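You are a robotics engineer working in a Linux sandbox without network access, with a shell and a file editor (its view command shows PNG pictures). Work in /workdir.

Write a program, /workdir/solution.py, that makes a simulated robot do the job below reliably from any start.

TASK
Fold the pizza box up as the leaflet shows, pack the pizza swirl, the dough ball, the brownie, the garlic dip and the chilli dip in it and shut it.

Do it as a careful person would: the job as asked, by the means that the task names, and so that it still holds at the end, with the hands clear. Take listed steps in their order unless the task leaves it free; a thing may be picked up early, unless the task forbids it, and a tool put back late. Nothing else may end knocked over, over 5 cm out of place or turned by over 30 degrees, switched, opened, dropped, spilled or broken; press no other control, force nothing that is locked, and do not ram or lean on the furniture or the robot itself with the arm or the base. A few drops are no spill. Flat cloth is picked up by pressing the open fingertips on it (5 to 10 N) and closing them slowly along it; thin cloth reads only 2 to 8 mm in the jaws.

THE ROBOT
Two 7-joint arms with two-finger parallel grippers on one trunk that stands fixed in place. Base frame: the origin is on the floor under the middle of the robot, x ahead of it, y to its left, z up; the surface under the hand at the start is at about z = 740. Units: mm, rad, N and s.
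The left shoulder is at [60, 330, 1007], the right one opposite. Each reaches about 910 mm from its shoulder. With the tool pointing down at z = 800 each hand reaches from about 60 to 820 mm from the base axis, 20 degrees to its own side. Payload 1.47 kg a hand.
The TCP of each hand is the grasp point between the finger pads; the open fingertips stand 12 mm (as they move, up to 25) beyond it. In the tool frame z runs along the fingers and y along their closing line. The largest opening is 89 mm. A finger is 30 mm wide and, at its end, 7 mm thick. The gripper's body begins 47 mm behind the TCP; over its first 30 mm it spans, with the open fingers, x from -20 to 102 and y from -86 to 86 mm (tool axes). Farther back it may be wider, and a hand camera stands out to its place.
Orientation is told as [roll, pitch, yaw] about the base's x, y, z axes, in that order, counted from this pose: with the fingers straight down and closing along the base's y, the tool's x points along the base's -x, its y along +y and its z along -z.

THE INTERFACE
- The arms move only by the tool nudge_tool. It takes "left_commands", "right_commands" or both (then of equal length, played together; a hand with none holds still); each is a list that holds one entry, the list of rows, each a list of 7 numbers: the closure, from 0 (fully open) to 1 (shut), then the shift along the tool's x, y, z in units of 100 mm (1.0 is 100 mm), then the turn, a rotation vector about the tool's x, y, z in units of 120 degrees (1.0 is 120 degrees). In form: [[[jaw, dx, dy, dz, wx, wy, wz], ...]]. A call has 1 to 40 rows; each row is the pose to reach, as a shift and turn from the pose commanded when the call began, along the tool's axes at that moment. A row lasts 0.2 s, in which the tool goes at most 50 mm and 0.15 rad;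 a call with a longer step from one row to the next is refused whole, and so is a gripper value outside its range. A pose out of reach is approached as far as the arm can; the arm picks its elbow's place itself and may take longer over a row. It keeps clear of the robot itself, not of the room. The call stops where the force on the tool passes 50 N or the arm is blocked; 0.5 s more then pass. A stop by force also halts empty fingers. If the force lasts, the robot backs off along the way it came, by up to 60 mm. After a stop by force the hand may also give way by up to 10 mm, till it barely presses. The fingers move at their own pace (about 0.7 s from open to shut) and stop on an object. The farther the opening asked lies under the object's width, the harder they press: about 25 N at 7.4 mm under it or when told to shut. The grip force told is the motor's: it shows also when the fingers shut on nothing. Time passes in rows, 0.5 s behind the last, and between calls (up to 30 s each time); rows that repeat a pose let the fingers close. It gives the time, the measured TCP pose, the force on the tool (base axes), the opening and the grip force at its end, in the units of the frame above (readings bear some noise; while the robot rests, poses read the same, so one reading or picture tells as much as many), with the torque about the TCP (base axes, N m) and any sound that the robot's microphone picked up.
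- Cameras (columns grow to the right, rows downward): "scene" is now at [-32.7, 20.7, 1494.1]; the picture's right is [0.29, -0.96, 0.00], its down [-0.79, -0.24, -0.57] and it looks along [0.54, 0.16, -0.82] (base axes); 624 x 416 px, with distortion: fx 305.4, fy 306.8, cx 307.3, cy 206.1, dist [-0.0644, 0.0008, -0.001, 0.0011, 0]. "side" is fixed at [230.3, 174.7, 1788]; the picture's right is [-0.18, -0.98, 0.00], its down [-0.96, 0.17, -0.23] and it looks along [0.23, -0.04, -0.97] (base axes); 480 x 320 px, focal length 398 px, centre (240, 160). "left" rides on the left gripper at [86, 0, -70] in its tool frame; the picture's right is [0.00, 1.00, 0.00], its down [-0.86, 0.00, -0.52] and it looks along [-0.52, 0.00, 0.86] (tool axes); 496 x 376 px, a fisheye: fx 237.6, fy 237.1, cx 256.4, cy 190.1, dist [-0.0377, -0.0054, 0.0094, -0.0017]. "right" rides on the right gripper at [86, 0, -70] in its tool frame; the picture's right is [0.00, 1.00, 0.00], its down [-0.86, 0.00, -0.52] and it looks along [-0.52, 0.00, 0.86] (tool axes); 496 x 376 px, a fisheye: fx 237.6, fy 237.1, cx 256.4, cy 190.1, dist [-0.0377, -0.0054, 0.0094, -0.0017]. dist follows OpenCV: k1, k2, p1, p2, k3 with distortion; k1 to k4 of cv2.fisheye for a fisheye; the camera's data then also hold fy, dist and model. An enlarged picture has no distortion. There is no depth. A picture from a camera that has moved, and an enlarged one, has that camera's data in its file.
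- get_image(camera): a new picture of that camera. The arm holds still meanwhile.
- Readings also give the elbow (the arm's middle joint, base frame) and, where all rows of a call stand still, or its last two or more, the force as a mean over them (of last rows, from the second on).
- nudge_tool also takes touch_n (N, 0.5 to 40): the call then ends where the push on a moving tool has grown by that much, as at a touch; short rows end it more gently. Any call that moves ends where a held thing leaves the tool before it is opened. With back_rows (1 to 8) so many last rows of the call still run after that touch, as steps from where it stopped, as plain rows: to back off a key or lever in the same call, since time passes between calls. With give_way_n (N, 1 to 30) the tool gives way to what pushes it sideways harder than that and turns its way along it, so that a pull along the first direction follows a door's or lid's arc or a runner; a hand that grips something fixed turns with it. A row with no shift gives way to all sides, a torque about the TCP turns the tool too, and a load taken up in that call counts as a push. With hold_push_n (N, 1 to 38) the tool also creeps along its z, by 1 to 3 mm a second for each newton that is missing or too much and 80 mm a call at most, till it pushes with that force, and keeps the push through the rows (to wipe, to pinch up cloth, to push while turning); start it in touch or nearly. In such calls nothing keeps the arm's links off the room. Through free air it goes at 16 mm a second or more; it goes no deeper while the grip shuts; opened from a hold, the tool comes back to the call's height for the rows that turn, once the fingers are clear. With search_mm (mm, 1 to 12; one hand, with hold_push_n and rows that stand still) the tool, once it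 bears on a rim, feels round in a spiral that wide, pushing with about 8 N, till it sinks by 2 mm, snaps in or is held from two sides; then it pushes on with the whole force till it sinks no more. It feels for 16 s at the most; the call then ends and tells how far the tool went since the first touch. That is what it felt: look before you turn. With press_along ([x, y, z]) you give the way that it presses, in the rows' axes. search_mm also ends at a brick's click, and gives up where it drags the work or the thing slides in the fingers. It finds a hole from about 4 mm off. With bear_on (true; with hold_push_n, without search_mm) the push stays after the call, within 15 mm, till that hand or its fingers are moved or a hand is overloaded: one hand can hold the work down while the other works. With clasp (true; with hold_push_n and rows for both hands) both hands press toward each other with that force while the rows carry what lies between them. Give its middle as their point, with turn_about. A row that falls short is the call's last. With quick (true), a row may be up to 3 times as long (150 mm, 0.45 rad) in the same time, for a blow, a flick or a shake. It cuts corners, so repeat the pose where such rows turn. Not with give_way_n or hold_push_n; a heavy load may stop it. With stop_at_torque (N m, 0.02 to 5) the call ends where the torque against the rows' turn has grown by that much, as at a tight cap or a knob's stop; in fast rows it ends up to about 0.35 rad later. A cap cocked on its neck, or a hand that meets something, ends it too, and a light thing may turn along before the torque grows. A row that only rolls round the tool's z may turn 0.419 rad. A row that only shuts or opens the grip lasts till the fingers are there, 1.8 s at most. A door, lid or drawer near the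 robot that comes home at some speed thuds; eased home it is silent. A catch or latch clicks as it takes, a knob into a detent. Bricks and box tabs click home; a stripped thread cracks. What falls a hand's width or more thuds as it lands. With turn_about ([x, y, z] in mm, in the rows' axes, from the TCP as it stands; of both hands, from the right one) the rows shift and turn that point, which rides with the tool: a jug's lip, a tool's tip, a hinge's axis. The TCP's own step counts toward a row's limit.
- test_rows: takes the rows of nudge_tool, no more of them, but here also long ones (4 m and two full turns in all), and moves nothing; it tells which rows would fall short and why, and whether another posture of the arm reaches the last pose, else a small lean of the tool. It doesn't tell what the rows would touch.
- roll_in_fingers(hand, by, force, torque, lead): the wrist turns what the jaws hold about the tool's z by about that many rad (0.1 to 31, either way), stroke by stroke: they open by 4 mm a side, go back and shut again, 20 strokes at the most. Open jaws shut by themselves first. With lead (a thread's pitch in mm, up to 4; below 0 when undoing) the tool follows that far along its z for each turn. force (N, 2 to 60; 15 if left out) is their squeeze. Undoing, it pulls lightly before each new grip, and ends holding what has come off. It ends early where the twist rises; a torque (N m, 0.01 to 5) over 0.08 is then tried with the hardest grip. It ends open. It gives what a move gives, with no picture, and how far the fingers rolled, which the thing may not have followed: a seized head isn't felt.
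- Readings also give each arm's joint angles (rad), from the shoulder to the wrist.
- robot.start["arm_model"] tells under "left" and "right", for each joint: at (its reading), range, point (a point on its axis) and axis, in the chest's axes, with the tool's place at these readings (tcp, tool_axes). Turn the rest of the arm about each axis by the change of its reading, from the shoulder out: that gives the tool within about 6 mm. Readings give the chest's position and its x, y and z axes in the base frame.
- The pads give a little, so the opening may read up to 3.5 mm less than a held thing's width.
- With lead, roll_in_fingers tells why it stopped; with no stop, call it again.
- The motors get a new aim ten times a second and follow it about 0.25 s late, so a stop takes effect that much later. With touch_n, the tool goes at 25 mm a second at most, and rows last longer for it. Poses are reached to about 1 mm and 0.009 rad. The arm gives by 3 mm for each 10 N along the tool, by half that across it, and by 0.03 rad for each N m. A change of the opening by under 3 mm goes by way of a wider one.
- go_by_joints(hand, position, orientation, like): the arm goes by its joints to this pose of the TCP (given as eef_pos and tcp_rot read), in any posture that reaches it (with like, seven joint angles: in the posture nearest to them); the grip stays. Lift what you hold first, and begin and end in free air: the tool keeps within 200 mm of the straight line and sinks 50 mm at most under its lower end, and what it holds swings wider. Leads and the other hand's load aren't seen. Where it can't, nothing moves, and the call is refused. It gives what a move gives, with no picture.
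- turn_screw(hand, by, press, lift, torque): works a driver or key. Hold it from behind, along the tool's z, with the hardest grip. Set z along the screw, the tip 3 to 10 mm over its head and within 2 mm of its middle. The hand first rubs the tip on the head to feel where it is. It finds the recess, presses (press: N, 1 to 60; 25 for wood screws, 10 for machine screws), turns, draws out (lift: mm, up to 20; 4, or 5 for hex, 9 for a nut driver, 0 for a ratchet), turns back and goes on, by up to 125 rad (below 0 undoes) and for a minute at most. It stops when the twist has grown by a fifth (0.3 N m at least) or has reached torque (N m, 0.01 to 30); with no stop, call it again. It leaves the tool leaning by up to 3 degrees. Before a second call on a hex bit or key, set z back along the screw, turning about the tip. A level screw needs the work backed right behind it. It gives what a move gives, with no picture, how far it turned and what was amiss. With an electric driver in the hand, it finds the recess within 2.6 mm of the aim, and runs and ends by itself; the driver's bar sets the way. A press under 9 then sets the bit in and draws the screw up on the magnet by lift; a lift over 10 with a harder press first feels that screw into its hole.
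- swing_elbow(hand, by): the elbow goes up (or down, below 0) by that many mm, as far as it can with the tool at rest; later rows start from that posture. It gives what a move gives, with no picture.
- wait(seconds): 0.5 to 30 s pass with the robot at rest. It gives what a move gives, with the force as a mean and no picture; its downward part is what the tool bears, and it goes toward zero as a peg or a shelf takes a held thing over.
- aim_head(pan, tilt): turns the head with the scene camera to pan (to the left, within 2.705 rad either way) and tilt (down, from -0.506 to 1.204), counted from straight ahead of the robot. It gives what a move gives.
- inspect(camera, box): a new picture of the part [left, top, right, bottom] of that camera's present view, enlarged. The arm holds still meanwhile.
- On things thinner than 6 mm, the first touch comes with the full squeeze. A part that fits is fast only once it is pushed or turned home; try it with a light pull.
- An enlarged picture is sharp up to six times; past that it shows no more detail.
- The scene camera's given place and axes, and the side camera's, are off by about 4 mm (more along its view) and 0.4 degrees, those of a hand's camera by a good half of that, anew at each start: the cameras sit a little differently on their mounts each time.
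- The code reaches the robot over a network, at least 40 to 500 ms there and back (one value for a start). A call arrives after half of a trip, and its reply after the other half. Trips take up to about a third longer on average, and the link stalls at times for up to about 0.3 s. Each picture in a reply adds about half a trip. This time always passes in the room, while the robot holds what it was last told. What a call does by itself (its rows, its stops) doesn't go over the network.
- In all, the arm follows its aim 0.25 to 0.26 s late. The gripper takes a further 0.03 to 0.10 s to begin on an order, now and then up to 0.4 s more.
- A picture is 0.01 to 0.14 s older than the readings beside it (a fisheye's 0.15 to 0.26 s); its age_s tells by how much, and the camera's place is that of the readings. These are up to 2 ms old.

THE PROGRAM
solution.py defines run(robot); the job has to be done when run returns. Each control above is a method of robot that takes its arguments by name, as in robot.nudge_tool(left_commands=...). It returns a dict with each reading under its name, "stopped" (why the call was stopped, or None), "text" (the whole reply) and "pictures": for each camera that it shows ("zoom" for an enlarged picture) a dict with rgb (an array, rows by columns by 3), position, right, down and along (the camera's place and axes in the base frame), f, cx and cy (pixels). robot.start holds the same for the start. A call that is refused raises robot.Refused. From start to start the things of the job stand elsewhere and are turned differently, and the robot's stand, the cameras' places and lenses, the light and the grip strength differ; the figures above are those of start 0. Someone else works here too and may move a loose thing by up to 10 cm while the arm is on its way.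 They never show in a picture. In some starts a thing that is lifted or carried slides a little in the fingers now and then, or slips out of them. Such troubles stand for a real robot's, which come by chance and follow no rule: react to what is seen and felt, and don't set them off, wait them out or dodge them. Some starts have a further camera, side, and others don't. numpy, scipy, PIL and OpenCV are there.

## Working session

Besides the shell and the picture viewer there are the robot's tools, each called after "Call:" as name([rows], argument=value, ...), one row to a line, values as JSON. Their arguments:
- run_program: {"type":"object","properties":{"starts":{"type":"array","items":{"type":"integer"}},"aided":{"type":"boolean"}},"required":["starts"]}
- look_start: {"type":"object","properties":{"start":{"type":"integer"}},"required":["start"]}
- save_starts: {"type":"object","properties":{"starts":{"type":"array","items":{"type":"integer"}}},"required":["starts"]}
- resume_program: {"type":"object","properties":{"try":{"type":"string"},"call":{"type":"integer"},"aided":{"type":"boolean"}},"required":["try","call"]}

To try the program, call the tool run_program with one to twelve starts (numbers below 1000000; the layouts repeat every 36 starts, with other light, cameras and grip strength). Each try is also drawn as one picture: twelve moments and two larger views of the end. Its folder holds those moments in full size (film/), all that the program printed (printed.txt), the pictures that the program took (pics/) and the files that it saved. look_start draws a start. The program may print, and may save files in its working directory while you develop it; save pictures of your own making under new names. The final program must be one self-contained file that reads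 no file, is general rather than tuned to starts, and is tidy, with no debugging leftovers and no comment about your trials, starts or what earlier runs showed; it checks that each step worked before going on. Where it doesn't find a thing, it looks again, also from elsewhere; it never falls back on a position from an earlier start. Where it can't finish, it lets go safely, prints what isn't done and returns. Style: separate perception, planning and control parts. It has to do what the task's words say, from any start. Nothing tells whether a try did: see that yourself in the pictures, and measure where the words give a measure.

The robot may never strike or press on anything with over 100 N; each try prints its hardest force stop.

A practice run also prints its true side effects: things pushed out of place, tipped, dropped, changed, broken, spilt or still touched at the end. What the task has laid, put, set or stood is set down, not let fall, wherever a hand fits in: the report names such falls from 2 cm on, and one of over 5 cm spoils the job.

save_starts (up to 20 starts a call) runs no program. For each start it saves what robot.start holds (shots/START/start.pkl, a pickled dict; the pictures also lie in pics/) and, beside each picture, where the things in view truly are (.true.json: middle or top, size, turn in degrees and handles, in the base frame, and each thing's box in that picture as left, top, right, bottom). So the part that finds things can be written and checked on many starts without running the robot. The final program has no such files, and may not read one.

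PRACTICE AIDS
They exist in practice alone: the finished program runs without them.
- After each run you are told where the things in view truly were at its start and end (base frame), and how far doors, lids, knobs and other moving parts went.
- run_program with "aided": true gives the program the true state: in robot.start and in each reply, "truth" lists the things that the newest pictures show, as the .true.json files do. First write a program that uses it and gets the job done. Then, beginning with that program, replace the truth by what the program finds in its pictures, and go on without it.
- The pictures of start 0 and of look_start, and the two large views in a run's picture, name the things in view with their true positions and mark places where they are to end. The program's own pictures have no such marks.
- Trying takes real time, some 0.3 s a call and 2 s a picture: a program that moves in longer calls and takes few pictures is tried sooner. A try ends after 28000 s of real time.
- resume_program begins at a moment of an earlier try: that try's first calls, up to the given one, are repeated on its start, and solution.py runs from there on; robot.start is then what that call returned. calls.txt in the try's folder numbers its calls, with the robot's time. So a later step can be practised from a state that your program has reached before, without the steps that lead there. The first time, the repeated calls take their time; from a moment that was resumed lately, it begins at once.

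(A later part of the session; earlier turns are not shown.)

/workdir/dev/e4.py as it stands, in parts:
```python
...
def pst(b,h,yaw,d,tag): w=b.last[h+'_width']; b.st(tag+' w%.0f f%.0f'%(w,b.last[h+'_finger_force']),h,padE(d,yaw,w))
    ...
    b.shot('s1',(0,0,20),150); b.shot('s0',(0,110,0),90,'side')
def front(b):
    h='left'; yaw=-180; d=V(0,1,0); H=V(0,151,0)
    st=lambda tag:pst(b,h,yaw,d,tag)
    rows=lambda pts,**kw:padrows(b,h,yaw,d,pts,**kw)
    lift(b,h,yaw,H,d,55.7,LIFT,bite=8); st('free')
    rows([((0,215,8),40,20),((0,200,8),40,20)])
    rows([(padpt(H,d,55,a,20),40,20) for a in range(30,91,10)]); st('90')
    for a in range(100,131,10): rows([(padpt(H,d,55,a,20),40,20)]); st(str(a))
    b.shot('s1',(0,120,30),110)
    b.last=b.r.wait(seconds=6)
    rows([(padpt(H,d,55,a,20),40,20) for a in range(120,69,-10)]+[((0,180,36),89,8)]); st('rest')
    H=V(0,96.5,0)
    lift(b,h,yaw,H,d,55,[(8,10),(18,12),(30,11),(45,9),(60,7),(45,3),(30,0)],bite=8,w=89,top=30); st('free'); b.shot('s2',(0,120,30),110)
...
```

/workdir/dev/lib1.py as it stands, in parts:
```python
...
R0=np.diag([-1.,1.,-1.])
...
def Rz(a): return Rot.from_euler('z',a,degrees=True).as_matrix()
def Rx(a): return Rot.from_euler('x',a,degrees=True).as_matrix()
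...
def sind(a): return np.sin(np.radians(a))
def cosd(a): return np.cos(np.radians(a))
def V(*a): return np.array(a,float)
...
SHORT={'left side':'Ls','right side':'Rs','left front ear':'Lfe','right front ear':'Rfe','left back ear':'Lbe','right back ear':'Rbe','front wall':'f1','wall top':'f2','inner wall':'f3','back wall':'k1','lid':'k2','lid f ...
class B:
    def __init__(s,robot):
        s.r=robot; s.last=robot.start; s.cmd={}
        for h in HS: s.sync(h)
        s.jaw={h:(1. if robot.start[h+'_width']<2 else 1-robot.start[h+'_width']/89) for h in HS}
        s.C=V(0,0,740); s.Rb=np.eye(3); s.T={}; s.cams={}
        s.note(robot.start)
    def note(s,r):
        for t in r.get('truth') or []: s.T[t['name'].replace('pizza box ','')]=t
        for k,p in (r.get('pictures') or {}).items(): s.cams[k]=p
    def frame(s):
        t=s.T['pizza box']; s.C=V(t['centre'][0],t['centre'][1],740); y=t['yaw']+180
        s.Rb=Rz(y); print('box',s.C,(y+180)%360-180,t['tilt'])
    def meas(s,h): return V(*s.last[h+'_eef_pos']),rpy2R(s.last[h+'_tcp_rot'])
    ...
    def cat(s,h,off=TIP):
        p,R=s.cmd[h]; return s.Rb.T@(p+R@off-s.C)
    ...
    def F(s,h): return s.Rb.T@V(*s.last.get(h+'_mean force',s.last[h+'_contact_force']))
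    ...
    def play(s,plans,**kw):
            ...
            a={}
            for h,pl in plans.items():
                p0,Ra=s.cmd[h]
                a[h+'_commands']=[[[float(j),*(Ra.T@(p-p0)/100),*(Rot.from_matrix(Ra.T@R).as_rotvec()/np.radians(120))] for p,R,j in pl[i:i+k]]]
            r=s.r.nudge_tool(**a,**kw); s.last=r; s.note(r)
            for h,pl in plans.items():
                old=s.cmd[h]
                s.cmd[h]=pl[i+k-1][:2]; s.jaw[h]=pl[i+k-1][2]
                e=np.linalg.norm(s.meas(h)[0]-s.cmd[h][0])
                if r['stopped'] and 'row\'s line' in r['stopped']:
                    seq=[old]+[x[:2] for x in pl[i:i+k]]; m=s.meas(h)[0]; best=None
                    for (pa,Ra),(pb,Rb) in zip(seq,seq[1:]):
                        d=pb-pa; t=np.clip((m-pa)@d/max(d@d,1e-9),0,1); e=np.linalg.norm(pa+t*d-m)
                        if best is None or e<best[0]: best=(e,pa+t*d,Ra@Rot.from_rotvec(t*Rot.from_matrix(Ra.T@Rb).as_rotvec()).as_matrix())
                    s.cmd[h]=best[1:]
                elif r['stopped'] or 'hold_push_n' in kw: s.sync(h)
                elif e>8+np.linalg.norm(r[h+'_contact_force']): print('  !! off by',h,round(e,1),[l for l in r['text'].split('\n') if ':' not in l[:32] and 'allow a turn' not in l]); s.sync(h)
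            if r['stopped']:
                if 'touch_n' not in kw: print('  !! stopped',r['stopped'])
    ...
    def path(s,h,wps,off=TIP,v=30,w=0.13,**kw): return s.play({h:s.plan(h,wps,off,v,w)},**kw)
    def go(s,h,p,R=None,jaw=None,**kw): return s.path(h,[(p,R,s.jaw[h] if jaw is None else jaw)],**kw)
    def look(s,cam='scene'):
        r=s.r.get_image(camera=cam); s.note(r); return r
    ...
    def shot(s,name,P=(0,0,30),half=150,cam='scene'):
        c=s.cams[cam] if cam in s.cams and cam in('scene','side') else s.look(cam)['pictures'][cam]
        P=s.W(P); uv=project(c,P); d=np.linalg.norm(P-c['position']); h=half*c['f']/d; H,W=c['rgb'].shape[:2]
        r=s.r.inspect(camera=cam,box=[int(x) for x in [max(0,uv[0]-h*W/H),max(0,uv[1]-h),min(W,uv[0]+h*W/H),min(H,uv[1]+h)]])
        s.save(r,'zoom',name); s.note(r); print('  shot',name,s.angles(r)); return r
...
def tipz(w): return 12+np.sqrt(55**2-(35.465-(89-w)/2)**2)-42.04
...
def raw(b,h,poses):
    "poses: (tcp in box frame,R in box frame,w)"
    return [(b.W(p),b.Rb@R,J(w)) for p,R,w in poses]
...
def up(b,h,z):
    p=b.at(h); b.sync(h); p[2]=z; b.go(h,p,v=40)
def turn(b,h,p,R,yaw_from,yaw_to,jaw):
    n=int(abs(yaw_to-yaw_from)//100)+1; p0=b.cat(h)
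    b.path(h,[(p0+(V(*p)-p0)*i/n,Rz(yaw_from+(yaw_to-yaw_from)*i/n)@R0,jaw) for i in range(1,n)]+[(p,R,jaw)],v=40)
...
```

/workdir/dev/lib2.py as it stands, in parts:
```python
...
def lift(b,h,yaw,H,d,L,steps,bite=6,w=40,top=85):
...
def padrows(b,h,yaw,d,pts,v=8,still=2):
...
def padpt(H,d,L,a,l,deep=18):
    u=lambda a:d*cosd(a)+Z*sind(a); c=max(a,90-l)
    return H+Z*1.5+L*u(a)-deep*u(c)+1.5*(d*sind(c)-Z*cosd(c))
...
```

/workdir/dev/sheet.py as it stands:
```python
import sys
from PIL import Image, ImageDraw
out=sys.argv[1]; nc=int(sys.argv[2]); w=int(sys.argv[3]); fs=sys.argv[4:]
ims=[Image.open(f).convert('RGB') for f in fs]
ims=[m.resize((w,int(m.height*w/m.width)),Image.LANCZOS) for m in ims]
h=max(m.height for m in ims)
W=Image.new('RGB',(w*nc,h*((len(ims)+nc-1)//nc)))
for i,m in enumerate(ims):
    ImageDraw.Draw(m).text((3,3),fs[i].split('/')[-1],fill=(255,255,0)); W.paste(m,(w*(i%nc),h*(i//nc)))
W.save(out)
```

Call:
run_program(starts=[2,24], aided=true)

```text
start 2: the program ran to its end; ended at 261 s after 121 calls; force stops 5, the hardest at 58 N; side effects: pizza box is still touched; pizza box inner is still touched; picture: runs/027_start2/film.png
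truly, at the start (base frame, mm): pizza box middle [477.0, 122.0, 741.0], turned -178.0 degrees; pizza swirl middle [456.0, 439.0, 761.0], turned 77.0 degrees; pizza box inside top [477.0, 121.0, 743.0], turned -178.0 degrees; dough ball middle [549.0, 418.0, 764.0], turned 117.0 degrees; brownie middle [642.0, 397.0, 760.0], turned 85.0 degrees; garlic dip middle [519.0, 504.0, 762.0], turned -103.0 degrees; chilli dip middle [613.0, 483.0, 762.0], turned -83.0 degrees; pizza box back wall middle [481.0, -1.0, 741.0], turned to -0.0 degrees (shut 90.0, open 0.0); pizza box right back ear middle [363.0, -4.0, 741.0], turned to 0.0 degrees (shut 90.0, open 0.0); pizza box lid middle [484.0, -119.0, 741.0], turned to 0.0 degrees (shut 90.0, open 0.0); pizza box left back ear middle [599.0, 3.0, 741.0], turned to 0.0 degrees (shut 90.0, open 0.0); pizza box right side middle [359.0, 119.0, 741.0], turned to 0.0 degrees (shut 90.0, open 0.0); pizza box right lid wing middle [377.0, -126.0, 741.0], turned to 0.0 degrees (shut 90.0, open 0.0); pizza box left side middle [595.0, 126.0, 741.0], turned to 0.0 degrees (shut 90.0, open 0.0); pizza box left lid wing middle [592.0, -119.0, 741.0], turned to 0.0 degrees (shut 90.0, open 0.0); white serving board middle [558.0, 457.0, 745.0], turned -103.0 degrees
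truly, at the end (base frame, mm): pizza box middle [498.0, 118.0, 741.0], turned -179.0 degrees; pizza swirl middle [456.0, 439.0, 761.0], turned 77.0 degrees; pizza box inside top [498.0, 117.0, 743.0], turned -179.0 degrees; dough ball middle [549.0, 418.0, 764.0], turned 117.0 degrees; brownie middle [642.0, 397.0, 760.0], turned 85.0 degrees; garlic dip middle [519.0, 504.0, 762.0], turned -103.0 degrees; chilli dip middle [613.0, 483.0, 762.0], turned -83.0 degrees; pizza box inner wall middle [496.0, 217.0, 802.0], turned to 86.7 degrees (shut 90.0, open 0.0); pizza box wall top middle [495.0, 242.0, 791.0], turned to 15.3 degrees (shut 90.0, open 0.0); pizza box front wall middle [495.0, 228.0, 765.0], turned to 60.9 degrees (shut 90.0, open 0.0); pizza box right side middle [399.0, 117.0, 767.0], turned to 74.4 degrees (shut 90.0, open 0.0); pizza box left front ear middle [564.0, 215.0, 773.0], turned to 86.8 degrees (shut 90.0, open 0.0); pizza box right front ear middle [425.0, 212.0, 775.0], turned to 87.3 degrees (shut 90.0, open 0.0); pizza box right back ear middle [429.0, 24.0, 775.0], turned to 89.4 degrees (shut 90.0, open 0.0); pizza box back wall middle [500.0, -5.0, 741.0], turned to 0.0 degrees (shut 90.0, open 0.0); pizza box left back ear middle [567.0, 23.0, 773.0], turned to 82.2 degrees (shut 90.0, open 0.0)
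truly, parts that move: pizza box back wall turns from 90 (shut) to 0 (open) degrees: -0 at the start, -0 to 0.2 on the way, 0 at the end; pizza box right back ear turns from 90 (shut) to 0 (open) degrees: 0 at the start, 0 to 152.3 on the way, 89.4 at the end; pizza box lid turns from 90 (shut) to 0 (open) degrees: 0 at the start, -0.1 to 0 on the way, -0.1 at the end; pizza box left back ear turns from 90 (shut) to 0 (open) degrees: 0 at the start, -0.1 to 142.3 on the way, 82.2 at the end; pizza box right side turns from 90 (shut) to 0 (open) degrees: 0 at the start, 0 to 126.2 on the way, 74.4 at the end; pizza box right lid wing turns from 90 (shut) to 0 (open) degrees: 0 at the start, 0 to 0 on the way, 0 at the end; pizza box left side turns from 90 (shut) to 0 (open) degrees: 0 at the start, 0 to 133.9 on the way, 74.7 at the end; pizza box left lid wing turns from 90 (shut) to 0 (open) degrees: 0 at the start, 0 to 0 on the way, 0 at the end
t0
nut w49 f2 t=244.7 l [ 0.7 97.1 46.1] F [-2.7  2.7 10. ] | Lbe=82 Lfe=98 Rbe=90 Rfe=102 Rs=74 f1=92 f2=9 f3=66 @496,128,741 y1 t0
nut w46 f8 t=246.8 l [ 1.4 96.6 52.3] F [-10.5   3.   26.8] | Lbe=82 Lfe=99 Rbe=90 Rfe=104 Rs=76 f1=92 f2=8 f3=75 @496,128,741 y1 t0
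  shot s4_44 Lbe=82 Lfe=99 Rbe=90 Rfe=104 Rs=76 f1=92 f2=8 f3=75 @496,128,741 y1 t0
nut w42 f15 t=248.3 l [ 1.6 95.4 56.4] F [-17.6   4.2  42.1] | Lbe=82 Lfe=100 Rbe=90 Rfe=105 Rs=78 f1=92 f2=10 f3=79 @496,128,741 y1 t0
  !! stopped stopped in row 2 (left hand): the force on the tool passed its limit at 58 N (the readings are from after the stop); the commanded pose is now the measured one
nut w30 f7 t=249.3 l [ 3.2 91.6 58.5] F [0.2 3.1 7.4] | Lbe=82 Lfe=96 Rbe=90 Rfe=104 Rs=78 f1=92 f2=14 f3=76 @497,124,741 y1 t0
  !! stopped stopped in row 6 (left hand): the force on the tool passed its limit at 58 N (the readings are from after the stop); the commanded pose is now the measured one
nut w17 f6 t=251.0 l [ 4.3 86.4 61. ] F [-1.9  4.1  8.2] | Lbe=82 Lfe=103 Rbe=89 Rfe=104 Rs=79 f1=93 f2=15 f3=75 @498,121,741 y0 t0
  shot s4_22 Lbe=82 Lfe=103 Rbe=89 Rfe=104 Rs=79 f1=93 f2=15 f3=75 @498,121,741 y0 t0
  !! stopped stopped in row 7 (left hand): the force on the tool passed its limit at 56 N (the readings are from after the stop); the commanded pose is now the measured one
nut w28 f0 t=253.0 l [ 5.  91.8 60.6] F [1.  0.6 1.2] | Lbe=82 Lfe=101 Rbe=89 Rfe=101 Rs=78 f1=92 f2=14 f3=76 @498,120,741 y0 t0
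  !! stopped stopped in row 7 (left hand): the force on the tool passed its limit at 55 N (the readings are from after the stop); the commanded pose is now the measured one
nut w1 f0 t=255.1 l [ 6.4 80.3 62.5] F [-1.   1.5  5.1] | Lbe=82 Lfe=101 Rbe=89 Rfe=100 Rs=78 f1=92 f2=14 f3=73 @499,119,741 y0 t0
  !! stopped stopped in row 8 (left hand): the force on the tool passed its limit at 57 N (the readings are from after the stop); the commanded pose is now the measured one
nut w0 f22 t=257.1 l [ 7.6 81.9 62.9] F [-2.   1.5  5.7] | Lbe=82 Lfe=90 Rbe=89 Rfe=96 Rs=77 f1=90 f2=13 f3=74 @499,119,741 y0 t0
  shot s4_0 Lbe=82 Lfe=90 Rbe=89 Rfe=96 Rs=77 f1=90 f2=13 f3=74 @499,119,741 y0 t0
  !! stopped stopped in row 4 (left hand): the held thing left the tool; the commanded pose is now the measured one
end w33 f1 t=261.1 l [  1.  108.8  57.7] F [-3.3  2.1  8.8] | Lbe=82 Lfe=87 Rbe=89 Rfe=88 Rs=74 f1=61 f2=15 f3=87 @498,118,741 y1 t0
  shot s5 Lbe=82 Lfe=87 Rbe=89 Rfe=88 Rs=74 f1=61 f2=15 f3=87 @498,118,741 y1 t0

start 24: the program ran to its end; ended at 286 s after 121 calls; force stops 0; side effects: pizza box is still touched; picture: runs/027_start24/film.png
truly, at the start (base frame, mm): pizza box middle [484.0, 167.0, 741.0], turned 177.0 degrees; pizza swirl middle [474.0, 462.0, 761.0], turned 88.0 degrees; pizza box inside top [484.0, 165.0, 743.0], turned 177.0 degrees; dough ball middle [569.0, 459.0, 764.0], turned 128.0 degrees; brownie middle [664.0, 456.0, 760.0], turned 96.0 degrees; garlic dip middle [523.0, 538.0, 762.0], turned -92.0 degrees; chilli dip middle [619.0, 536.0, 762.0], turned -72.0 degrees; pizza box right back ear middle [361.0, 50.0, 741.0], turned to 0.0 degrees (shut 90.0, open 0.0); pizza box back wall middle [479.0, 44.0, 741.0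], turned to -0.0 degrees (shut 90.0, open 0.0); pizza box right side middle [366.0, 172.0, 741.0], turned to 0.0 degrees (shut 90.0, open 0.0); pizza box right lid wing middle [366.0, -73.0, 741.0], turned to 0.0 degrees (shut 90.0, open 0.0); pizza box lid middle [474.0, -74.0, 741.0], turned to 0.0 degrees (shut 90.0, open 0.0); pizza box inner wall middle [492.0, 349.0, 741.0], turned to -0.0 degrees (shut 90.0, open 0.0); pizza box wall top middle [491.0, 320.0, 741.0], turned to -0.0 degrees (shut 90.0, open 0.0); pizza box right front ear middle [372.0, 294.0, 741.0], turned to -0.0 degrees (shut 90.0, open 0.0); pizza box front wall middle [490.0, 290.0, 741.0], turned to -0.0 degrees (shut 90.0, open 0.0)
truly, at the end (base frame, mm): pizza box middle [497.0, 177.0, 741.0], turned 177.0 degrees; pizza swirl middle [474.0, 462.0, 761.0], turned 88.0 degrees; pizza box inside top [497.0, 176.0, 743.0], turned 177.0 degrees; dough ball middle [569.0, 459.0, 764.0], turned 128.0 degrees; brownie middle [664.0, 456.0, 760.0], turned 96.0 degrees; garlic dip middle [523.0, 538.0, 762.0], turned -92.0 degrees; chilli dip middle [619.0, 536.0, 762.0], turned -72.0 degrees; pizza box inner wall middle [502.0, 283.0, 801.0], turned to 63.2 degrees (shut 90.0, open 0.0); pizza box wall top middle [503.0, 306.0, 787.0], turned to 39.0 degrees (shut 90.0, open 0.0); pizza box front wall middle [502.0, 290.0, 762.0], turned to 51.8 degrees (shut 90.0, open 0.0); pizza box back wall middle [491.0, 54.0, 741.0], turned to 0.1 degrees (shut 90.0, open 0.0); pizza box left back ear middle [561.0, 79.0, 773.0], turned to 86.8 degrees (shut 90.0, open 0.0); pizza box left front ear middle [570.0, 269.0, 773.0], turned to 85.5 degrees (shut 90.0, open 0.0); pizza box right side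 middle [379.0, 183.0, 742.0], turned to 0.1 degrees (shut 90.0, open 0.0); pizza box left side middle [594.0, 173.0, 768.0], turned to 78.1 degrees (shut 90.0, open 0.0); pizza box right back ear middle [373.0, 61.0, 742.0], turned to 0.2 degrees (shut 90.0, open 0.0)
truly, parts that move: pizza box right back ear turns from 90 (shut) to 0 (open) degrees: 0 at the start, 0 to 0.2 on the way, 0.2 at the end; pizza box back wall turns from 90 (shut) to 0 (open) degrees: -0 at the start, -0 to 0.1 on the way, 0.1 at the end; pizza box right side turns from 90 (shut) to 0 (open) degrees: 0 at the start, 0 to 0.1 on the way, 0.1 at the end; pizza box right lid wing turns from 90 (shut) to 0 (open) degrees: 0 at the start, 0 to 0 on the way, 0 at the end; pizza box lid turns from 90 (shut) to 0 (open) degrees: 0 at the start, -0.1 to 0 on the way, -0.1 at the end; pizza box inner wall turns from 90 (shut) to 0 (open) degrees: -0 at the start, -0 to 110.8 on the way, 63.2 at the end; pizza box wall top turns from 90 (shut) to 0 (open) degrees: -0 at the start, -0 to 78.3 on the way, 39 at the end; pizza box right front ear turns from 90 (shut) to 0 (open) degrees: -0 at the start, -0 to -0 on the way, 0 at the end
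] | Lbe=87 Lfe=86 Ls=75 f1=41 f2=60 f3=30 @496,176,741 y-3 t0
a60 t=249.7 l [  0.6 124.2  48.9] F [-1.6  7.6  7.4] | Lbe=87 Lfe=86 Ls=75 f1=57 f2=56 f3=30 @496,176,741 y-3 t0
a45 t=251.6 l [  0.6 135.1  40.9] F [-0.1  4.7  2.7] | Lbe=87 Lfe=86 Ls=75 f1=44 f2=50 f3=30 @496,176,741 y-3 t0
a30 t=253.6 l [  0.4 144.8  29.3] F [-0.4  0.6 -0.3] | Lbe=87 Lfe=86 Ls=75 f1=30 f2=45 f3=30 @496,176,741 y-3 t0
free w88 f0 t=254.7 l [  1.7 166.9  30.2] F [-0.8 -0.3  0.8] | Lbe=87 Lfe=86 Ls=75 f1=26 f2=44 f3=30 @496,176,741 y-3 t0
  shot s2 Lbe=87 Lfe=86 Ls=75 f1=26 f2=44 f3=30 @496,176,741 y-3 t0
box [496. 176. 740.] -3.0 0
60 w89 f2 t=260.1 l [  0.2 119.5  34.9] F [ 0.2  2.5 -1.6] | Lbe=87 Lfe=86 Ls=75 f1=57 f2=44 f3=30 @496,176,741 y-3 t0
90 w89 f1 t=261.9 l [ -0.1 102.8  42.3] F [-0.9  3.7  0.4] | Lbe=87 Lfe=92 Ls=75 f1=82 f2=42 f3=29 @496,176,741 y-3 t0
  shot s3 Lbe=87 Lfe=92 Ls=75 f1=82 f2=42 f3=29 @496,176,741 y-3 t0
nut w55 f1 t=264.9 l [  0.2 101.6  43.4] F [1.1 2.  0.5] | Lbe=87 Lfe=92 Ls=76 f1=84 f2=39 f3=28 @496,176,741 y-3 t0
nut w48 f1 t=267.1 l [-0.1 99.9 44.1] F [-0.6  0.2  3.7] | Lbe=87 Lfe=100 Ls=78 f1=88 f2=43 f3=38 @496,176,741 y-3 t0
nut w46 f6 t=268.9 l [ 0.5 97.1 45.8] F [-4.7 -4.6 13.3] | Lbe=87 Lfe=108 Ls=81 f1=93 f2=36 f3=54 @496,176,741 y-3 t0
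  shot s4_44 Lbe=87 Lfe=108 Ls=81 f1=93 f2=36 f3=54 @496,176,741 y-3 t0
nut w41 f12 t=270.9 l [ 0.8 96.  50.1] F [-13.6  -4.1  31.1] | Lbe=87 Lfe=106 Ls=82 f1=92 f2=28 f3=70 @496,176,741 y-3 t0
nut w36 f16 t=272.9 l [ 1.5 97.4 47.9] F [-15.   -5.5  37.1] | Lbe=87 Lfe=99 Ls=85 f1=91 f2=17 f3=95 @497,176,741 y-3 t0
  !! stopped stopped in row 5 (left hand): the held thing left the tool; the commanded pose is now the measured one
nut w23 f2 t=274.6 l [ 1.1 99.2 25.5] F [-0.3 -0.1  4.6] | Lbe=87 Lfe=90 Ls=87 f1=89 f2=66 f3=92 @497,176,741 y-3 t0
  shot s4_22 Lbe=87 Lfe=90 Ls=87 f1=89 f2=66 f3=92 @497,176,741 y-3 t0
nut w15 f3 t=276.7 l [ 1.  98.8 24.7] F [0.7 1.5 5.1] | Lbe=87 Lfe=90 Ls=88 f1=90 f2=68 f3=101 @497,176,741 y-3 t0
nut w10 f4 t=278.7 l [ 0.8 98.6 23.7] F [0.4 1.4 4.4] | Lbe=87 Lfe=90 Ls=88 f1=90 f2=70 f3=110 @497,176,741 y-3 t0
nut w9 f28 t=280.5 l [ 0.8 98.4 23.6] F [0.1 1.5 4.9] | Lbe=87 Lfe=90 Ls=88 f1=90 f2=69 f3=111 @497,176,741 y-3 t0
  shot s4_0 Lbe=87 Lfe=90 Ls=88 f1=90 f2=69 f3=111 @497,176,741 y-3 t0
end w30 f0 t=285.5 l [ -1.4 110.6  88.5] F [-0.   0.1  0.2] | Lbe=87 Lfe=86 Ls=78 f1=52 f2=39 f3=63 @497,177,741 y-3 t0
  shot s5 Lbe=87 Lfe=86 Ls=78 f1=52 f2=39 f3=63 @497,177,741 y-3 t0
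```

```bash
cd /workdir; cut -c1-150 runs/027_start2/printed.txt | head -62; echo; cut -c1-150 runs/027_start24/printed.txt | head -50; ls -la --time-style=full-iso runs/027_start2/printed.txt runs/027_start24/printed.txt; python3 dev/sheet.py v.png 3 520 runs/027_start2/{s2,s3,s4_44}.png runs/027_start24/{s3,s4_44,s4_0}.png
```

```text
box [477. 122. 740.] 2.0 0
home right [  53.9   10.3    0.   113.   -15.8   48.4 -118.5] 0.0 [  53.5   10.4    0.3  112.8  -15.8   48.7 -118.5] None
home left [ 13.2  30.2   0.   75.    2.1  82.6 104.8] 0.0 [ 12.8  30.1   0.8  75.2   1.5  82.3 105.1] None
  shot s0  @477,122,741 y2 t0
hold t=8.4 r [-20.6   3.9   6.2] F [-5.2 -3.8 16.8] |  @481,125,741 y2 t0
box [481. 125. 740.] 2.0 0
edge t=15.8 l [142.6   0.    1.7] F [ 9.8 -0.4 -0.3] | Ls=1 @481,126,741 y2 t0
a8 t=17.1 l [142.1   0.1   8.4] F [11.  -1.  -1.4] | Ls=8 @481,126,741 y2 t0
a16 t=18.5 l [140.5   0.3  14.2] F [11.5 -0.8 -1.8] | Ls=15 @481,126,741 y2 t0
a26 t=19.8 l [137.7   0.6  21.3] F [11.6 -0.4 -0.7] | Ls=23 @481,126,741 y2 t0
a38 t=21.4 l [132.7   0.6  30.6] F [10.8  0.4  1.6] | Ls=34 @481,126,741 y2 t0
a52 t=22.9 l [124.    0.9  40.5] F [9.1 0.2 4. ] | Ls=49 @481,126,741 y2 t0
a64 t=24.5 l [115.8   0.7  46.7] F [7.4 0.4 4.2] | Ls=60 @481,126,741 y2 t0
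a50 t=26.0 l [123.4   0.7  41.4] F [5.2 1.6 2.9] | Ls=50 @481,126,741 y2 t0
a35 t=27.8 l [133.4   0.7  30.9] F [3.6 1.3 1.6] | Ls=34 @481,126,741 y2 t0
140 w40 f1 t=34.9 l [66.1  0.2 30. ] F [1.8 1.6 4.6] | Ls=133 @481,126,741 y2 t0
140 w40 f0 t=43.4 l [65.5  0.1 29.5] F [1.7 1.8 4.2] | Ls=134 @481,126,741 y2 t0
rest w40 f0 t=47.0 l [127.3  -0.1  89.5] F [-0.  -0.1 -0.1] | Ls=79 @481,126,741 y2 t0
  !! off by right 15.6 []
hold t=58.1 l [26.5 -0.5  5.7] F [-6.1  4.1 20.6] | Ls=79 @482,125,741 y2 t0
box [482. 125. 740.] 2.0 0
edge t=64.2 r [-142.2    0.8    0.7] F [-7.3 -2.4  6.4] | Ls=79 @483,125,741 y2 t0
a8 t=65.5 r [-141.    -0.     4.9] F [-5.1  0.2 -1.1] | Ls=79 Rs=4 @484,124,741 y2 t0
a16 t=66.9 r [-138.4   -0.6   10.3] F [-7.4 -1.  -2.1] | Ls=79 Rs=10 @486,124,741 y2 t0
a26 t=68.4 r [-133.8   -0.9   18.1] F [-10.4  -1.1  -1.3] | Ls=79 Rs=19 @488,124,741 y2 t0
a38 t=70.0 r [-128.    -0.1   27. ] F [-13.1  -2.9   1.6] | Ls=79 Rs=30 @489,124,741 y2 t0
a52 t=71.5 r [-119.7    0.5   37. ] F [-14.9  -4.4   7.8] | Ls=79 Rs=44 @489,124,741 y1 t0
a64 t=72.9 r [-110.3    0.3   45.4] F [-10.6  -3.8   8.3] | Ls=79 Rs=58 @490,124,741 y1 t0
a50 t=74.4 r [-118.9   -0.1   39.4] F [-0.2  0.   0.1] | Ls=79 Rs=26 @490,124,741 y1 t0
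a35 t=76.2 r [-130.6    0.4   28.3] F [-0.   0.5 -0. ] | Ls=79 Rs=26 @489,124,741 y1 t0
140 w40 f1 t=83.4 r [-64.5   1.8  30.7] F [-2.3 -0.2  4.6] | Ls=79 Rs=125 @489,124,741 y1 t0
140 w40 f1 t=92.0 r [-64.4   1.8  30.3] F [-2.1  0.4  4.5] | Ls=79 Rs=126 @489,124,741 y1 t0
rest w40 f0 t=95.5 r [-127.7   -0.5   89.8] F [ 0.1 -0.2 -0.1] | Ls=79 Rs=74 @489,124,741 y1 t0
ear t=105.4 r [-57.1 -72.4  13.7] F [ 0.5 -0.2  0.8] | Ls=79 Rbe=152 Rs=72 @489,124,741 y1 t0
  !! off by left 18.8 []
hold t=123.3 r [ -5.  -24.9   6.3] F [-4.7 -3.8 14.6] | Ls=79 Rbe=90 Rs=71 @491,129,741 y1 t0
box [491. 129. 740.] 1.0 0
  !! off by left 76.1 ['left hand out of reach, approached as far as the arm can: row 5 (row 5: the arm is stretched; short by 10.0 mm and 0.017 rad)'
ear t=133.0 l [ 58.7 -71.5  12.8] F [-1.5 -1.2  0.1] | Lbe=142 Ls=75 Rbe=90 Rs=71 @493,130,741 y1 t0
ear t=150.6 l [59.3 69.5 13.2] F [-0.3 -0.2  0.2] | Lbe=82 Lfe=149 Ls=77 Rbe=90 Rs=71 @493,131,741 y2 t0
ear t=167.6 l [-59.   69.7  13.4] F [ 0.1 -0.1 -0.5] | Lbe=82 Ls=75 Rbe=90 Rfe=150 Rs=72 @494,131,741 y2 t0
  shot s1 Lbe=82 Ls=75 Rbe=90 Rfe=88 Rs=72 @494,131,741 y2 t0
  shot s0 Lbe=82 Ls=75 Rbe=90 Rfe=88 Rs=72 @494,131,741 y2 t0
box [494. 131. 740.] 2.0 0
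edge t=183.7 l [  1.7 205.9   0.9] F [-0.9 12.5  4.1] | Lbe=82 Lfe=87 Rbe=90 Rfe=88 Rs=72 @494,131,741 y2 t0
a8 t=185.0 l [  1.8 205.1   7.7] F [ 1.2 11.9  0.6] | Lbe=82 Lfe=87 Rbe=90 Rfe=88 Rs=72 f2=3 f3=3 @494,131,741 y2 t0
a16 t=186.4 l [  1.9 203.6  14.7] F [ 0.1 12.1  1.6] | Lbe=82 Lfe=87 Rbe=90 Rfe=88 Rs=72 f2=7 f3=7 @494,131,741 y2 t0
a26 t=187.7 l [  2.  200.3  23.8] F [ 0.2 13.   2.9] | Lbe=82 Lfe=87 Rbe=90 Rfe=88 Rs=72 f2=12 f3=12 @494,131,741 y2 t0
a38 t=189.3 l [  1.9 194.6  33.3] F [ 0.8 11.2  4. ] | Lbe=82 Lfe=87 Rbe=90 Rfe=88 Rs=72 f2=18 f3=19 @494,131,741 y2 t0
a52 t=190.8 l [  1.8 185.1  43.2] F [-0.4  9.5  6.3] | Lbe=82 Lfe=87 Rbe=90 Rfe=88 Rs=72 f2=21 f3=32 @494,131,741 y2 t0
a64 t=192.4 l [  1.8 174.3  50.3] F [-0.5  6.1  6.1] | Lbe=82 Lfe=87 Rbe=90 Rfe=88 Rs=72 f2=21 f3=46 @494,131,741 y2 t0
a50 t=193.9 l [  1.6 185.8  43.3] F [-0.1  3.4  1.9] | Lbe=82 Lfe=87 Rbe=90 Rfe=88 Rs=72 f2=15 f3=37 @494,131,741 y2 t0
a35 t=195.7 l [  1.3 195.9  32.4] F [1.5 2.2 1.2] | Lbe=82 Lfe=87 Rbe=90 Rfe=88 Rs=72 f2=10 f3=26 @494,131,741 y2 t0
free w40 f0 t=196.5 l [ -0.2 215.2  34.7] F [-0.6 -0.4 -0.3] | Lbe=82 Ls=75 Rbe=90 Rfe=88 Rs=72 f2=8 f3=21 @494,131,741 y2 t0
90 w41 f3 t=201.8 l [  0.9 156.1  38.8] F [-1.2  6.1  1.9] | Lbe=82 Lfe=87 Rbe=90 Rfe=88 Rs=72 f1=10 f2=24 f3=53 @494,131,741 y2 t0
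100 w41 f3 t=202.9 l [  0.7 148.3  38.7] F [-0.9  5.2  1.7] | Lbe=82 Lfe=87 Rbe=90 Rfe=88 Rs=72 f1=10 f2=25 f3=69 @495,131,741 y2 t0
110 w41 f3 t=204.1 l [  0.7 142.2  36.9] F [-0.8  5.   1.6] | Lbe=82 Lfe=87 Rbe=90 Rfe=88 Rs=72 f1=10 f2=25 f3=84 @495,131,741 y2 t0
120 w41 f3 t=205.2 l [  0.7 137.1  34.3] F [-0.8  5.3  1.1] | Lbe=82 Lfe=87 Rbe=90 Rfe=88 Rs=72 f1=11 f2=25 f3=96 @495,131,741 y2 t0
130 w41 f2 t=206.4 l [  0.7 130.8  31.1] F [0.5 4.5 1.4] | Lbe=82 Lfe=87 Rbe=90 Rfe=88 Rs=72 f1=8 f2=24 f3=112 @495,131,741 y2 t0
  shot s1 Lbe=82 Lfe=87 Rbe=90 Rfe=88 Rs=72 f1=8 f2=24 f3=112 @495,131,741 y2 t0
rest w89 f0 t=216.7 l [  0.8 179.   36.3] F [ 0.3 -0.2 -0.5] | Lbe=82 Lfe=87 Rbe=90 Rfe=88 Rs=72 f1=1 f2=11 f3=65 @495,131,741 y2 t0
edge t=222.3 l [  2.3 154.    0.9] F [-0.4 17.8  4.7] | Lbe=82 Lfe=87 Rbe=90 Rfe=88 Rs=72 f2=12 f3=76 @496,128,741 y1 t0

box [484. 167. 740.] -3.0 0
home right [  57.    19.2    0.   100.4  -16.1   53.9 -111.2] 0.0 [  55.    19.2    2.3  100.3  -16.9   54.3 -110.8] None
home left [10.4 31.7  0.  72.6  1.  83.6 97.2] 0.0 [10.4 31.9  0.1 72.4  0.8 83.8 97.4] None
  shot s0  @484,167,741 y-3 t0
hold t=9.3 r [-19.7   5.6   6.2] F [-3.9 -4.2 15.3] |  @488,170,741 y-3 t0
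box [488. 170. 740.] -3.0 0
edge t=17.1 l [142.8   0.2   1.4] F [10.   0.2 -0.5] |  @488,171,741 y-3 t0
a8 t=18.6 l [141.8   0.2   9.3] F [ 9.9 -0.7 -1.2] | Ls=9 @488,171,741 y-3 t0
a16 t=19.9 l [141.    0.2  13.3] F [11.8 -0.3 -1.3] | Ls=14 @488,171,741 y-3 t0
a26 t=21.5 l [137.6   0.7  22.1] F [11.5 -0.3 -0.2] | Ls=24 @488,171,741 y-3 t0
a38 t=23.2 l [132.5   0.6  31.2] F [10.   0.7  1.3] | Ls=35 @488,171,741 y-3 t0
a52 t=25.0 l [124.4   0.7  40.3] F [9.1 0.2 3.7] | Ls=48 @488,171,741 y-3 t0
a64 t=26.7 l [115.7   0.5  46.9] F [7.9 0.6 5.4] | Ls=60 @488,171,741 y-3 t0
a50 t=28.5 l [124.    0.6  41.1] F [5.5 0.9 3.2] | Ls=49 @488,171,741 y-3 t0
a35 t=30.4 l [133.4   0.8  31. ] F [4.6 1.  2. ] | Ls=34 @488,171,741 y-3 t0
140 w40 f1 t=38.8 l [66.5 -0.4 31. ] F [ 2.  -0.6  4.5] | Ls=131 @488,172,741 y-3 t0
140 w40 f0 t=47.5 l [66.2 -0.3 30.5] F [ 1.5 -0.2  3.9] | Ls=132 @488,172,741 y-3 t0
rest w40 f0 t=51.3 l [127.7   0.5  89.1] F [ 0.   0.  -0.2] | Ls=78 @488,172,741 y-3 t0
  !! off by right 16.3 []
hold t=63.8 l [27.7 -1.1  5.8] F [-5.2  2.2 20.3] | Ls=78 @488,170,741 y-3 t0
box [488. 170. 740.] -3.0 0
edge t=71.2 r [-148.9   -1.6   -2.9] F [-15.7  -6.5   7.3] | Ls=78 @489,170,741 y-3 t0
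a8 t=73.0 r [-149.4   -1.9   -1.9] F [-11.6   0.8  -7.9] | Ls=78 @489,170,741 y-3 t0
a16 t=74.9 r [-134.6   -0.7   13.5] F [-0.3  0.3 -0.2] | Ls=78 @489,170,741 y-3 t0
a26 t=76.5 r [-128.    -0.6   17.5] F [ 0.1 -0.1  0.2] | Ls=78 @489,170,741 y-3 t0
a38 t=78.0 r [-120.4   -1.2   21.2] F [-0.1  0.   0.3] | Ls=78 @489,170,741 y-3 t0
a52 t=79.6 r [-111.4   -1.2   25.3] F [-0.1  0.1  0.2] | Ls=78 @489,170,741 y-3 t0
a64 t=81.1 r [-103.5   -1.6   26.7] F [ 0.2 -0.   0.2] | Ls=78 @489,170,741 y-3 t0
a50 t=82.7 r [-110.8   -1.    21.9] F [-0.1 -0.1  0.2] | Ls=78 @489,170,741 y-3 t0
a35 t=84.2 r [-115.2   -1.2   17.9] F [-0.  -0.2 -0.2] | Ls=78 @489,170,741 y-3 t0
140 w40 f0 t=92.0 r [-64.7  -2.8  26. ] F [-0.5  0.1 -0.1] | Ls=78 @489,170,741 y-3 t0
140 w40 f0 t=100.8 r [-65.   -2.8  26.1] F [ 0. -0.  0.] | Ls=78 @489,170,741 y-3 t0
rest w40 f0 t=104.7 r [-126.2   -2.4   90. ] F [ 0.1  0.  -0. ] | Ls=78 @489,170,741 y-3 t0
ear t=115.4 r [-58.6 -74.   14.5] F [0.1 0.2 0. ] | Ls=78 @490,170,741 y-3 t0
  !! off by left 15.1 []
hold t=135.1 r [ -6.3 -26.5   6.2] F [-3.8 -3.9 14.5] | Ls=78 @493,174,741 y-3 t0
box [493. 174. 740.] -3.0 0
ear t=144.3 l [ 59.7 -67.2  13. ] F [-1.1  0.2  0.2] | Lbe=148 Ls=73 @494,175,741 y-3 t0
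ear t=162.8 l [59.6 71.5 14.2] F [-1.1 -0.4 -0.1] | Lbe=87 Lfe=148 Ls=76 @495,176,741 y-3 t0
ear t=180.6 l [-59.6  72.7  14.2] F [0.3 0.  0.2] | Lbe=87 Lfe=86 Ls=75 @495,176,741 y-3 t0
  shot s1 Lbe=87 Ls=75 @495,176,741 y-3 t0
  shot s0 Lbe=87 Ls=75 @495,176,741 y-3 t0
box [495. 176. 740.] -3.0 0
edge t=198.3 l [  1.2 206.5   1. ] F [1.2 7.1 1.5] | Lbe=87 Lfe=86 Ls=75 @495,176,741 y-3 t0
a8 t=199.8 l [  1.4 205.7   8.9] F [2.2 9.2 0.7] | Lbe=87 Lfe=86 Ls=75 f1=2 f2=2 f3=2 @495,176,741 y-3 t0
a16 t=201.4 l [  1.1 204.9  13.8] F [-0.5 10.1  1. ] | Lbe=87 Lfe=86 Ls=75 f1=2 f2=5 f3=5 @495,176,741 y-3 t0
a26 t=203.2 l [  1.6 201.1  23.9] F [ 0.  11.4  2.6] | Lbe=87 Lfe=86 Ls=75 f1=2 f2=10 f3=10 @495,176,741 y-3 t0
a38 t=204.9 l [  1.8 194.4  34. ] F [-0.3 11.4  4. ] | Lbe=87 Lfe=86 Ls=75 f2=19 f3=19 @495,176,741 y-3 t0
a52 t=206.6 l [  1.8 187.7  41.4] F [-2.1  8.9  4.9] | Lbe=87 Lfe=86 Ls=75 f2=22 f3=26 @495,176,741 y-3 t0
a64 t=208.4 l [  1.7 176.3  49.4] F [-1.5  6.7  6.5] | Lbe=87 Lfe=86 Ls=75 f2=23 f3=42 @495,176,741 y-3 t0
-rw-r--r-- 1 agent agent 9666 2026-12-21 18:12:05.444163595 +0000 runs/027_start2/printed.txt
-rw-r--r-- 1 agent agent 7912 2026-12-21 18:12:33.228163595 +0000 runs/027_start24/printed.txt
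```

View /workdir/v.png

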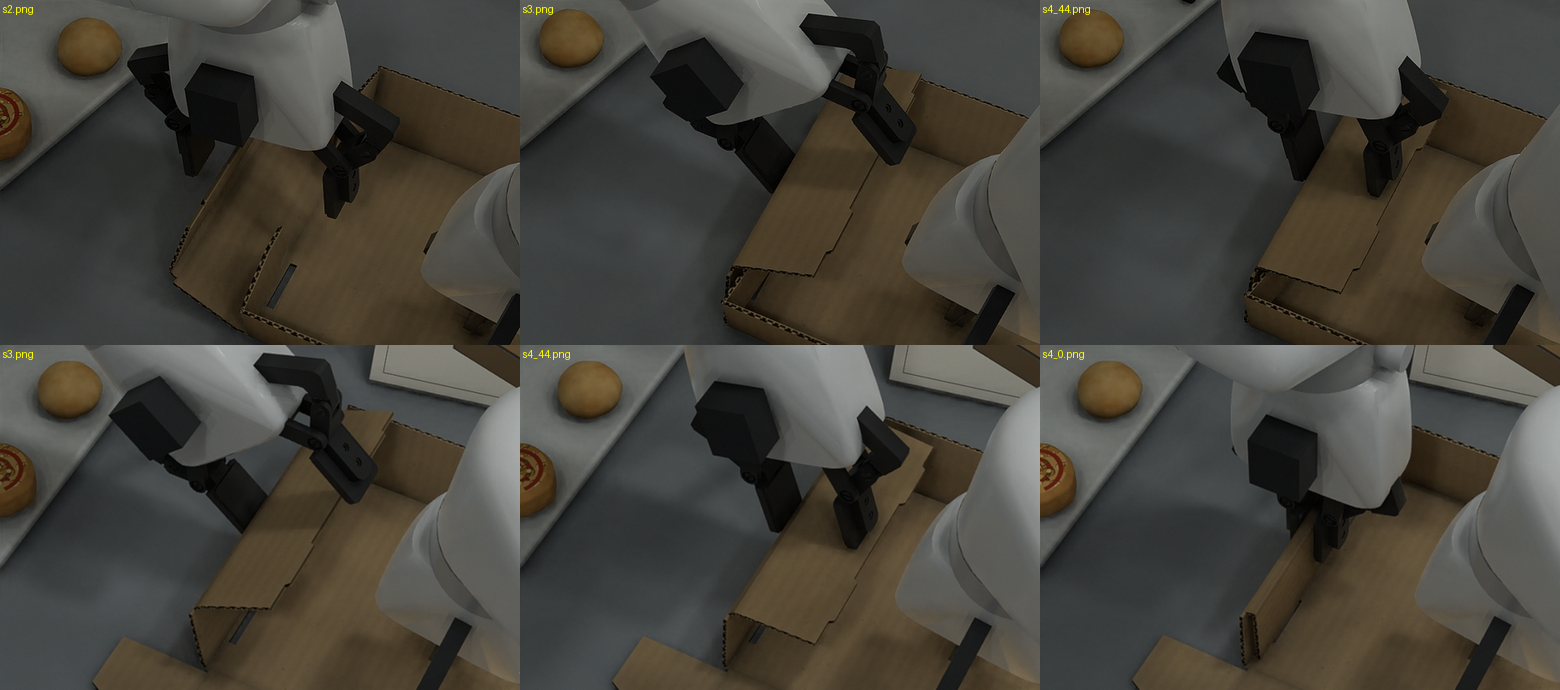

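```bash
cd /workdir; grep -n "inspect" runs/027_start2/calls.txt | cut -c1-120 | head -5; sed -n 68,76p runs/027_start2/calls.txt | cut -c1-140
python3 - <<'E'
s=open('dev/lib1.py').read()
s=s.replace("""                e=np.linalg.norm(s.meas(h)[0]-s.cmd[h][0])
""","""                e=np.linalg.norm(s.meas(h)[0]-s.cmd[h][0])
                if not r['stopped'] and not kw: LOG.append((h,s.cmd[h],s.meas(h),r[h+'_joint angles'],r.get(h+'_mean force'),r[h+'_contact_force'],r[h+'_wrist_torque'])); pickle.dump((s.r.start.get('arm_model'),s.r.start['chest position'],LOG),open('log.pkl','wb'))
""").replace("class B:","LOG=[]\nclass B:")
open('dev/lib1.py','w').write(s)
E
cat > dev/e5.py <<'E'
def earpt(al,s=54,h=44): return 91.5+h*cosd(al)-s*sind(al),1.5+h*sind(al)+s*cosd(al)
def brace(b,F=26):
    h='right'; R=Rx(8)@Rz(-90)@R0; Y=-96
    E=lambda w:V(0,0,tipz(w))
    def pose(w,z): return (V(0,Y,z)-R@E(w),R,w)
    up(b,h,90); turn(b,h,(0,Y,95),R,0,-90,0)
    b.go(h,(0,Y,68),off=E(89)); b.shot('b0',(0,-90,40),100)
    b.go(h,(0,Y,48),off=E(89),touch_n=1.5,v=2); b.st('touch',h,E(89)); z0=b.cat(h,E(89))[2]
    zs=np.linspace(z0,42,9); ws=np.linspace(89,56,9)
    for k in (3,6,9):
        b.play({h:raw(b,h,[pose(w,z) for w,z in zip(ws[k-3:k],zs[k-3:k])]+[pose(ws[k-1],zs[k-1])]*2)}); b.st('brace w%.0f'%b.last['right_width'],h,E(b.last['right_width']))
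    for i in range(5):
        f=b.F(h); c=b.cat(h,E(56))+np.clip((f-V(0,0,F))*V(.4,.4,.3),-3,3)
        b.path(h,[(c,R)]*3,E(56)); b.st('press w%.0f'%b.last['right_width'],h,E(b.last['right_width']))
    b.shot('b1',(0,-90,40),100)
def front(b):
    h='left'; yaw=-180; d=V(0,1,0); H=V(0,96.5,0)
    lift(b,h,yaw,H,d,110.2,[(5,6),(11,6),(18,6),(28,6),(40,5),(55,4),(40,2),(28,0)],bite=5); pst(b,h,yaw,d,'free')
def fold2(b):
    h='left'; yaw=-180; d=V(0,1,0); H=V(0,96.5,0); H2=V(0,96.5,53)
    st=lambda tag:pst(b,h,yaw,d,tag)
    rows=lambda pts,**kw:padrows(b,h,yaw,d,pts,**kw)
    rows([((0,215,28),40,20),((0,200,28),40,20)])
    rows([(padpt(H,d,110,a,20,20),40,20) for a in range(30,91,10)]); st('90'); b.shot('s1',(0,100,40),110)
    for a in range(100,191,15):
        rows([(padpt(H2,d,55,a,20,20+(a>100)*2),40,20)]); st(str(a))
    b.shot('s2',(0,100,40),110); b.last=b.r.wait(seconds=6); st('held')
    rows([(padpt(H2,d,55,a,20,16),40,20) for a in range(180,119,-15)]+[((0,110,125),40,20),((0,190,110),89,25),((0,190,30),89,25)],v=12); st('rest')
def roll(b):
    h='left'; yaw=-180; d=V(0,1,0); H=V(0,96.5,0)
    st=lambda tag:pst(b,h,yaw,d,tag)
    rows=lambda pts,**kw:padrows(b,h,yaw,d,pts,**kw)
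    rows([(padpt(H,d,53,a,l,14),89,l) for a,l in [(50,32),(60,36)]]); st('60')
    rows([(padpt(H,d,53,a,l,12),89,l) for a,l in [(70,40),(80,45),(90,45)]]); st('90'); b.shot('s3',(0,100,30),110)
    for z,w,l in [(42,55,45),(42,48,30),(40,44,15),(36,38,5),(30,30,0),(22,22,0),(22,15,0),(22,8,0),(22,0,0)]:
        rows([((0,97.5 if w>10 else 93+w/2,z),w,l)],v=5); st('nut')
        if b.F(h)[2]>30: return
        if w in(44,22,0): b.shot(f's4_{w}',(0,100,30),110)
    rows([((0,108,22),30,0)]); rows([((0,108,90),30,0)],v=20); st('end'); b.shot('s5',(0,100,30),110)
def run(robot):
    b=B(robot); b.look(); b.frame(); front(b); brace(b); b.look(); b.frame(); fold2(b); roll(b)
E
python3 - <<'E'
s=open('/workdir/dev/e4.py').read()
open('/workdir/dev/lib3.py','w').write(s[:s.index('def front(b)')])
E
cat dev/lib1.py dev/lib2.py dev/lib3.py dev/e5.py > solution.py
```

```text
3:3 3.9 s inspect
68:68 177.0 s inspect
69:69 177.2 s inspect
88:88 206.4 s inspect
102:102 234.1 s inspect
68 177.0 s inspect
69 177.2 s inspect
70 179.0 s nudge_tool
71 180.9 s nudge_tool
72 183.7 s nudge_tool
73 185.0 s nudge_tool
74 186.4 s nudge_tool
75 187.7 s nudge_tool
76 189.3 s nudge_tool
```

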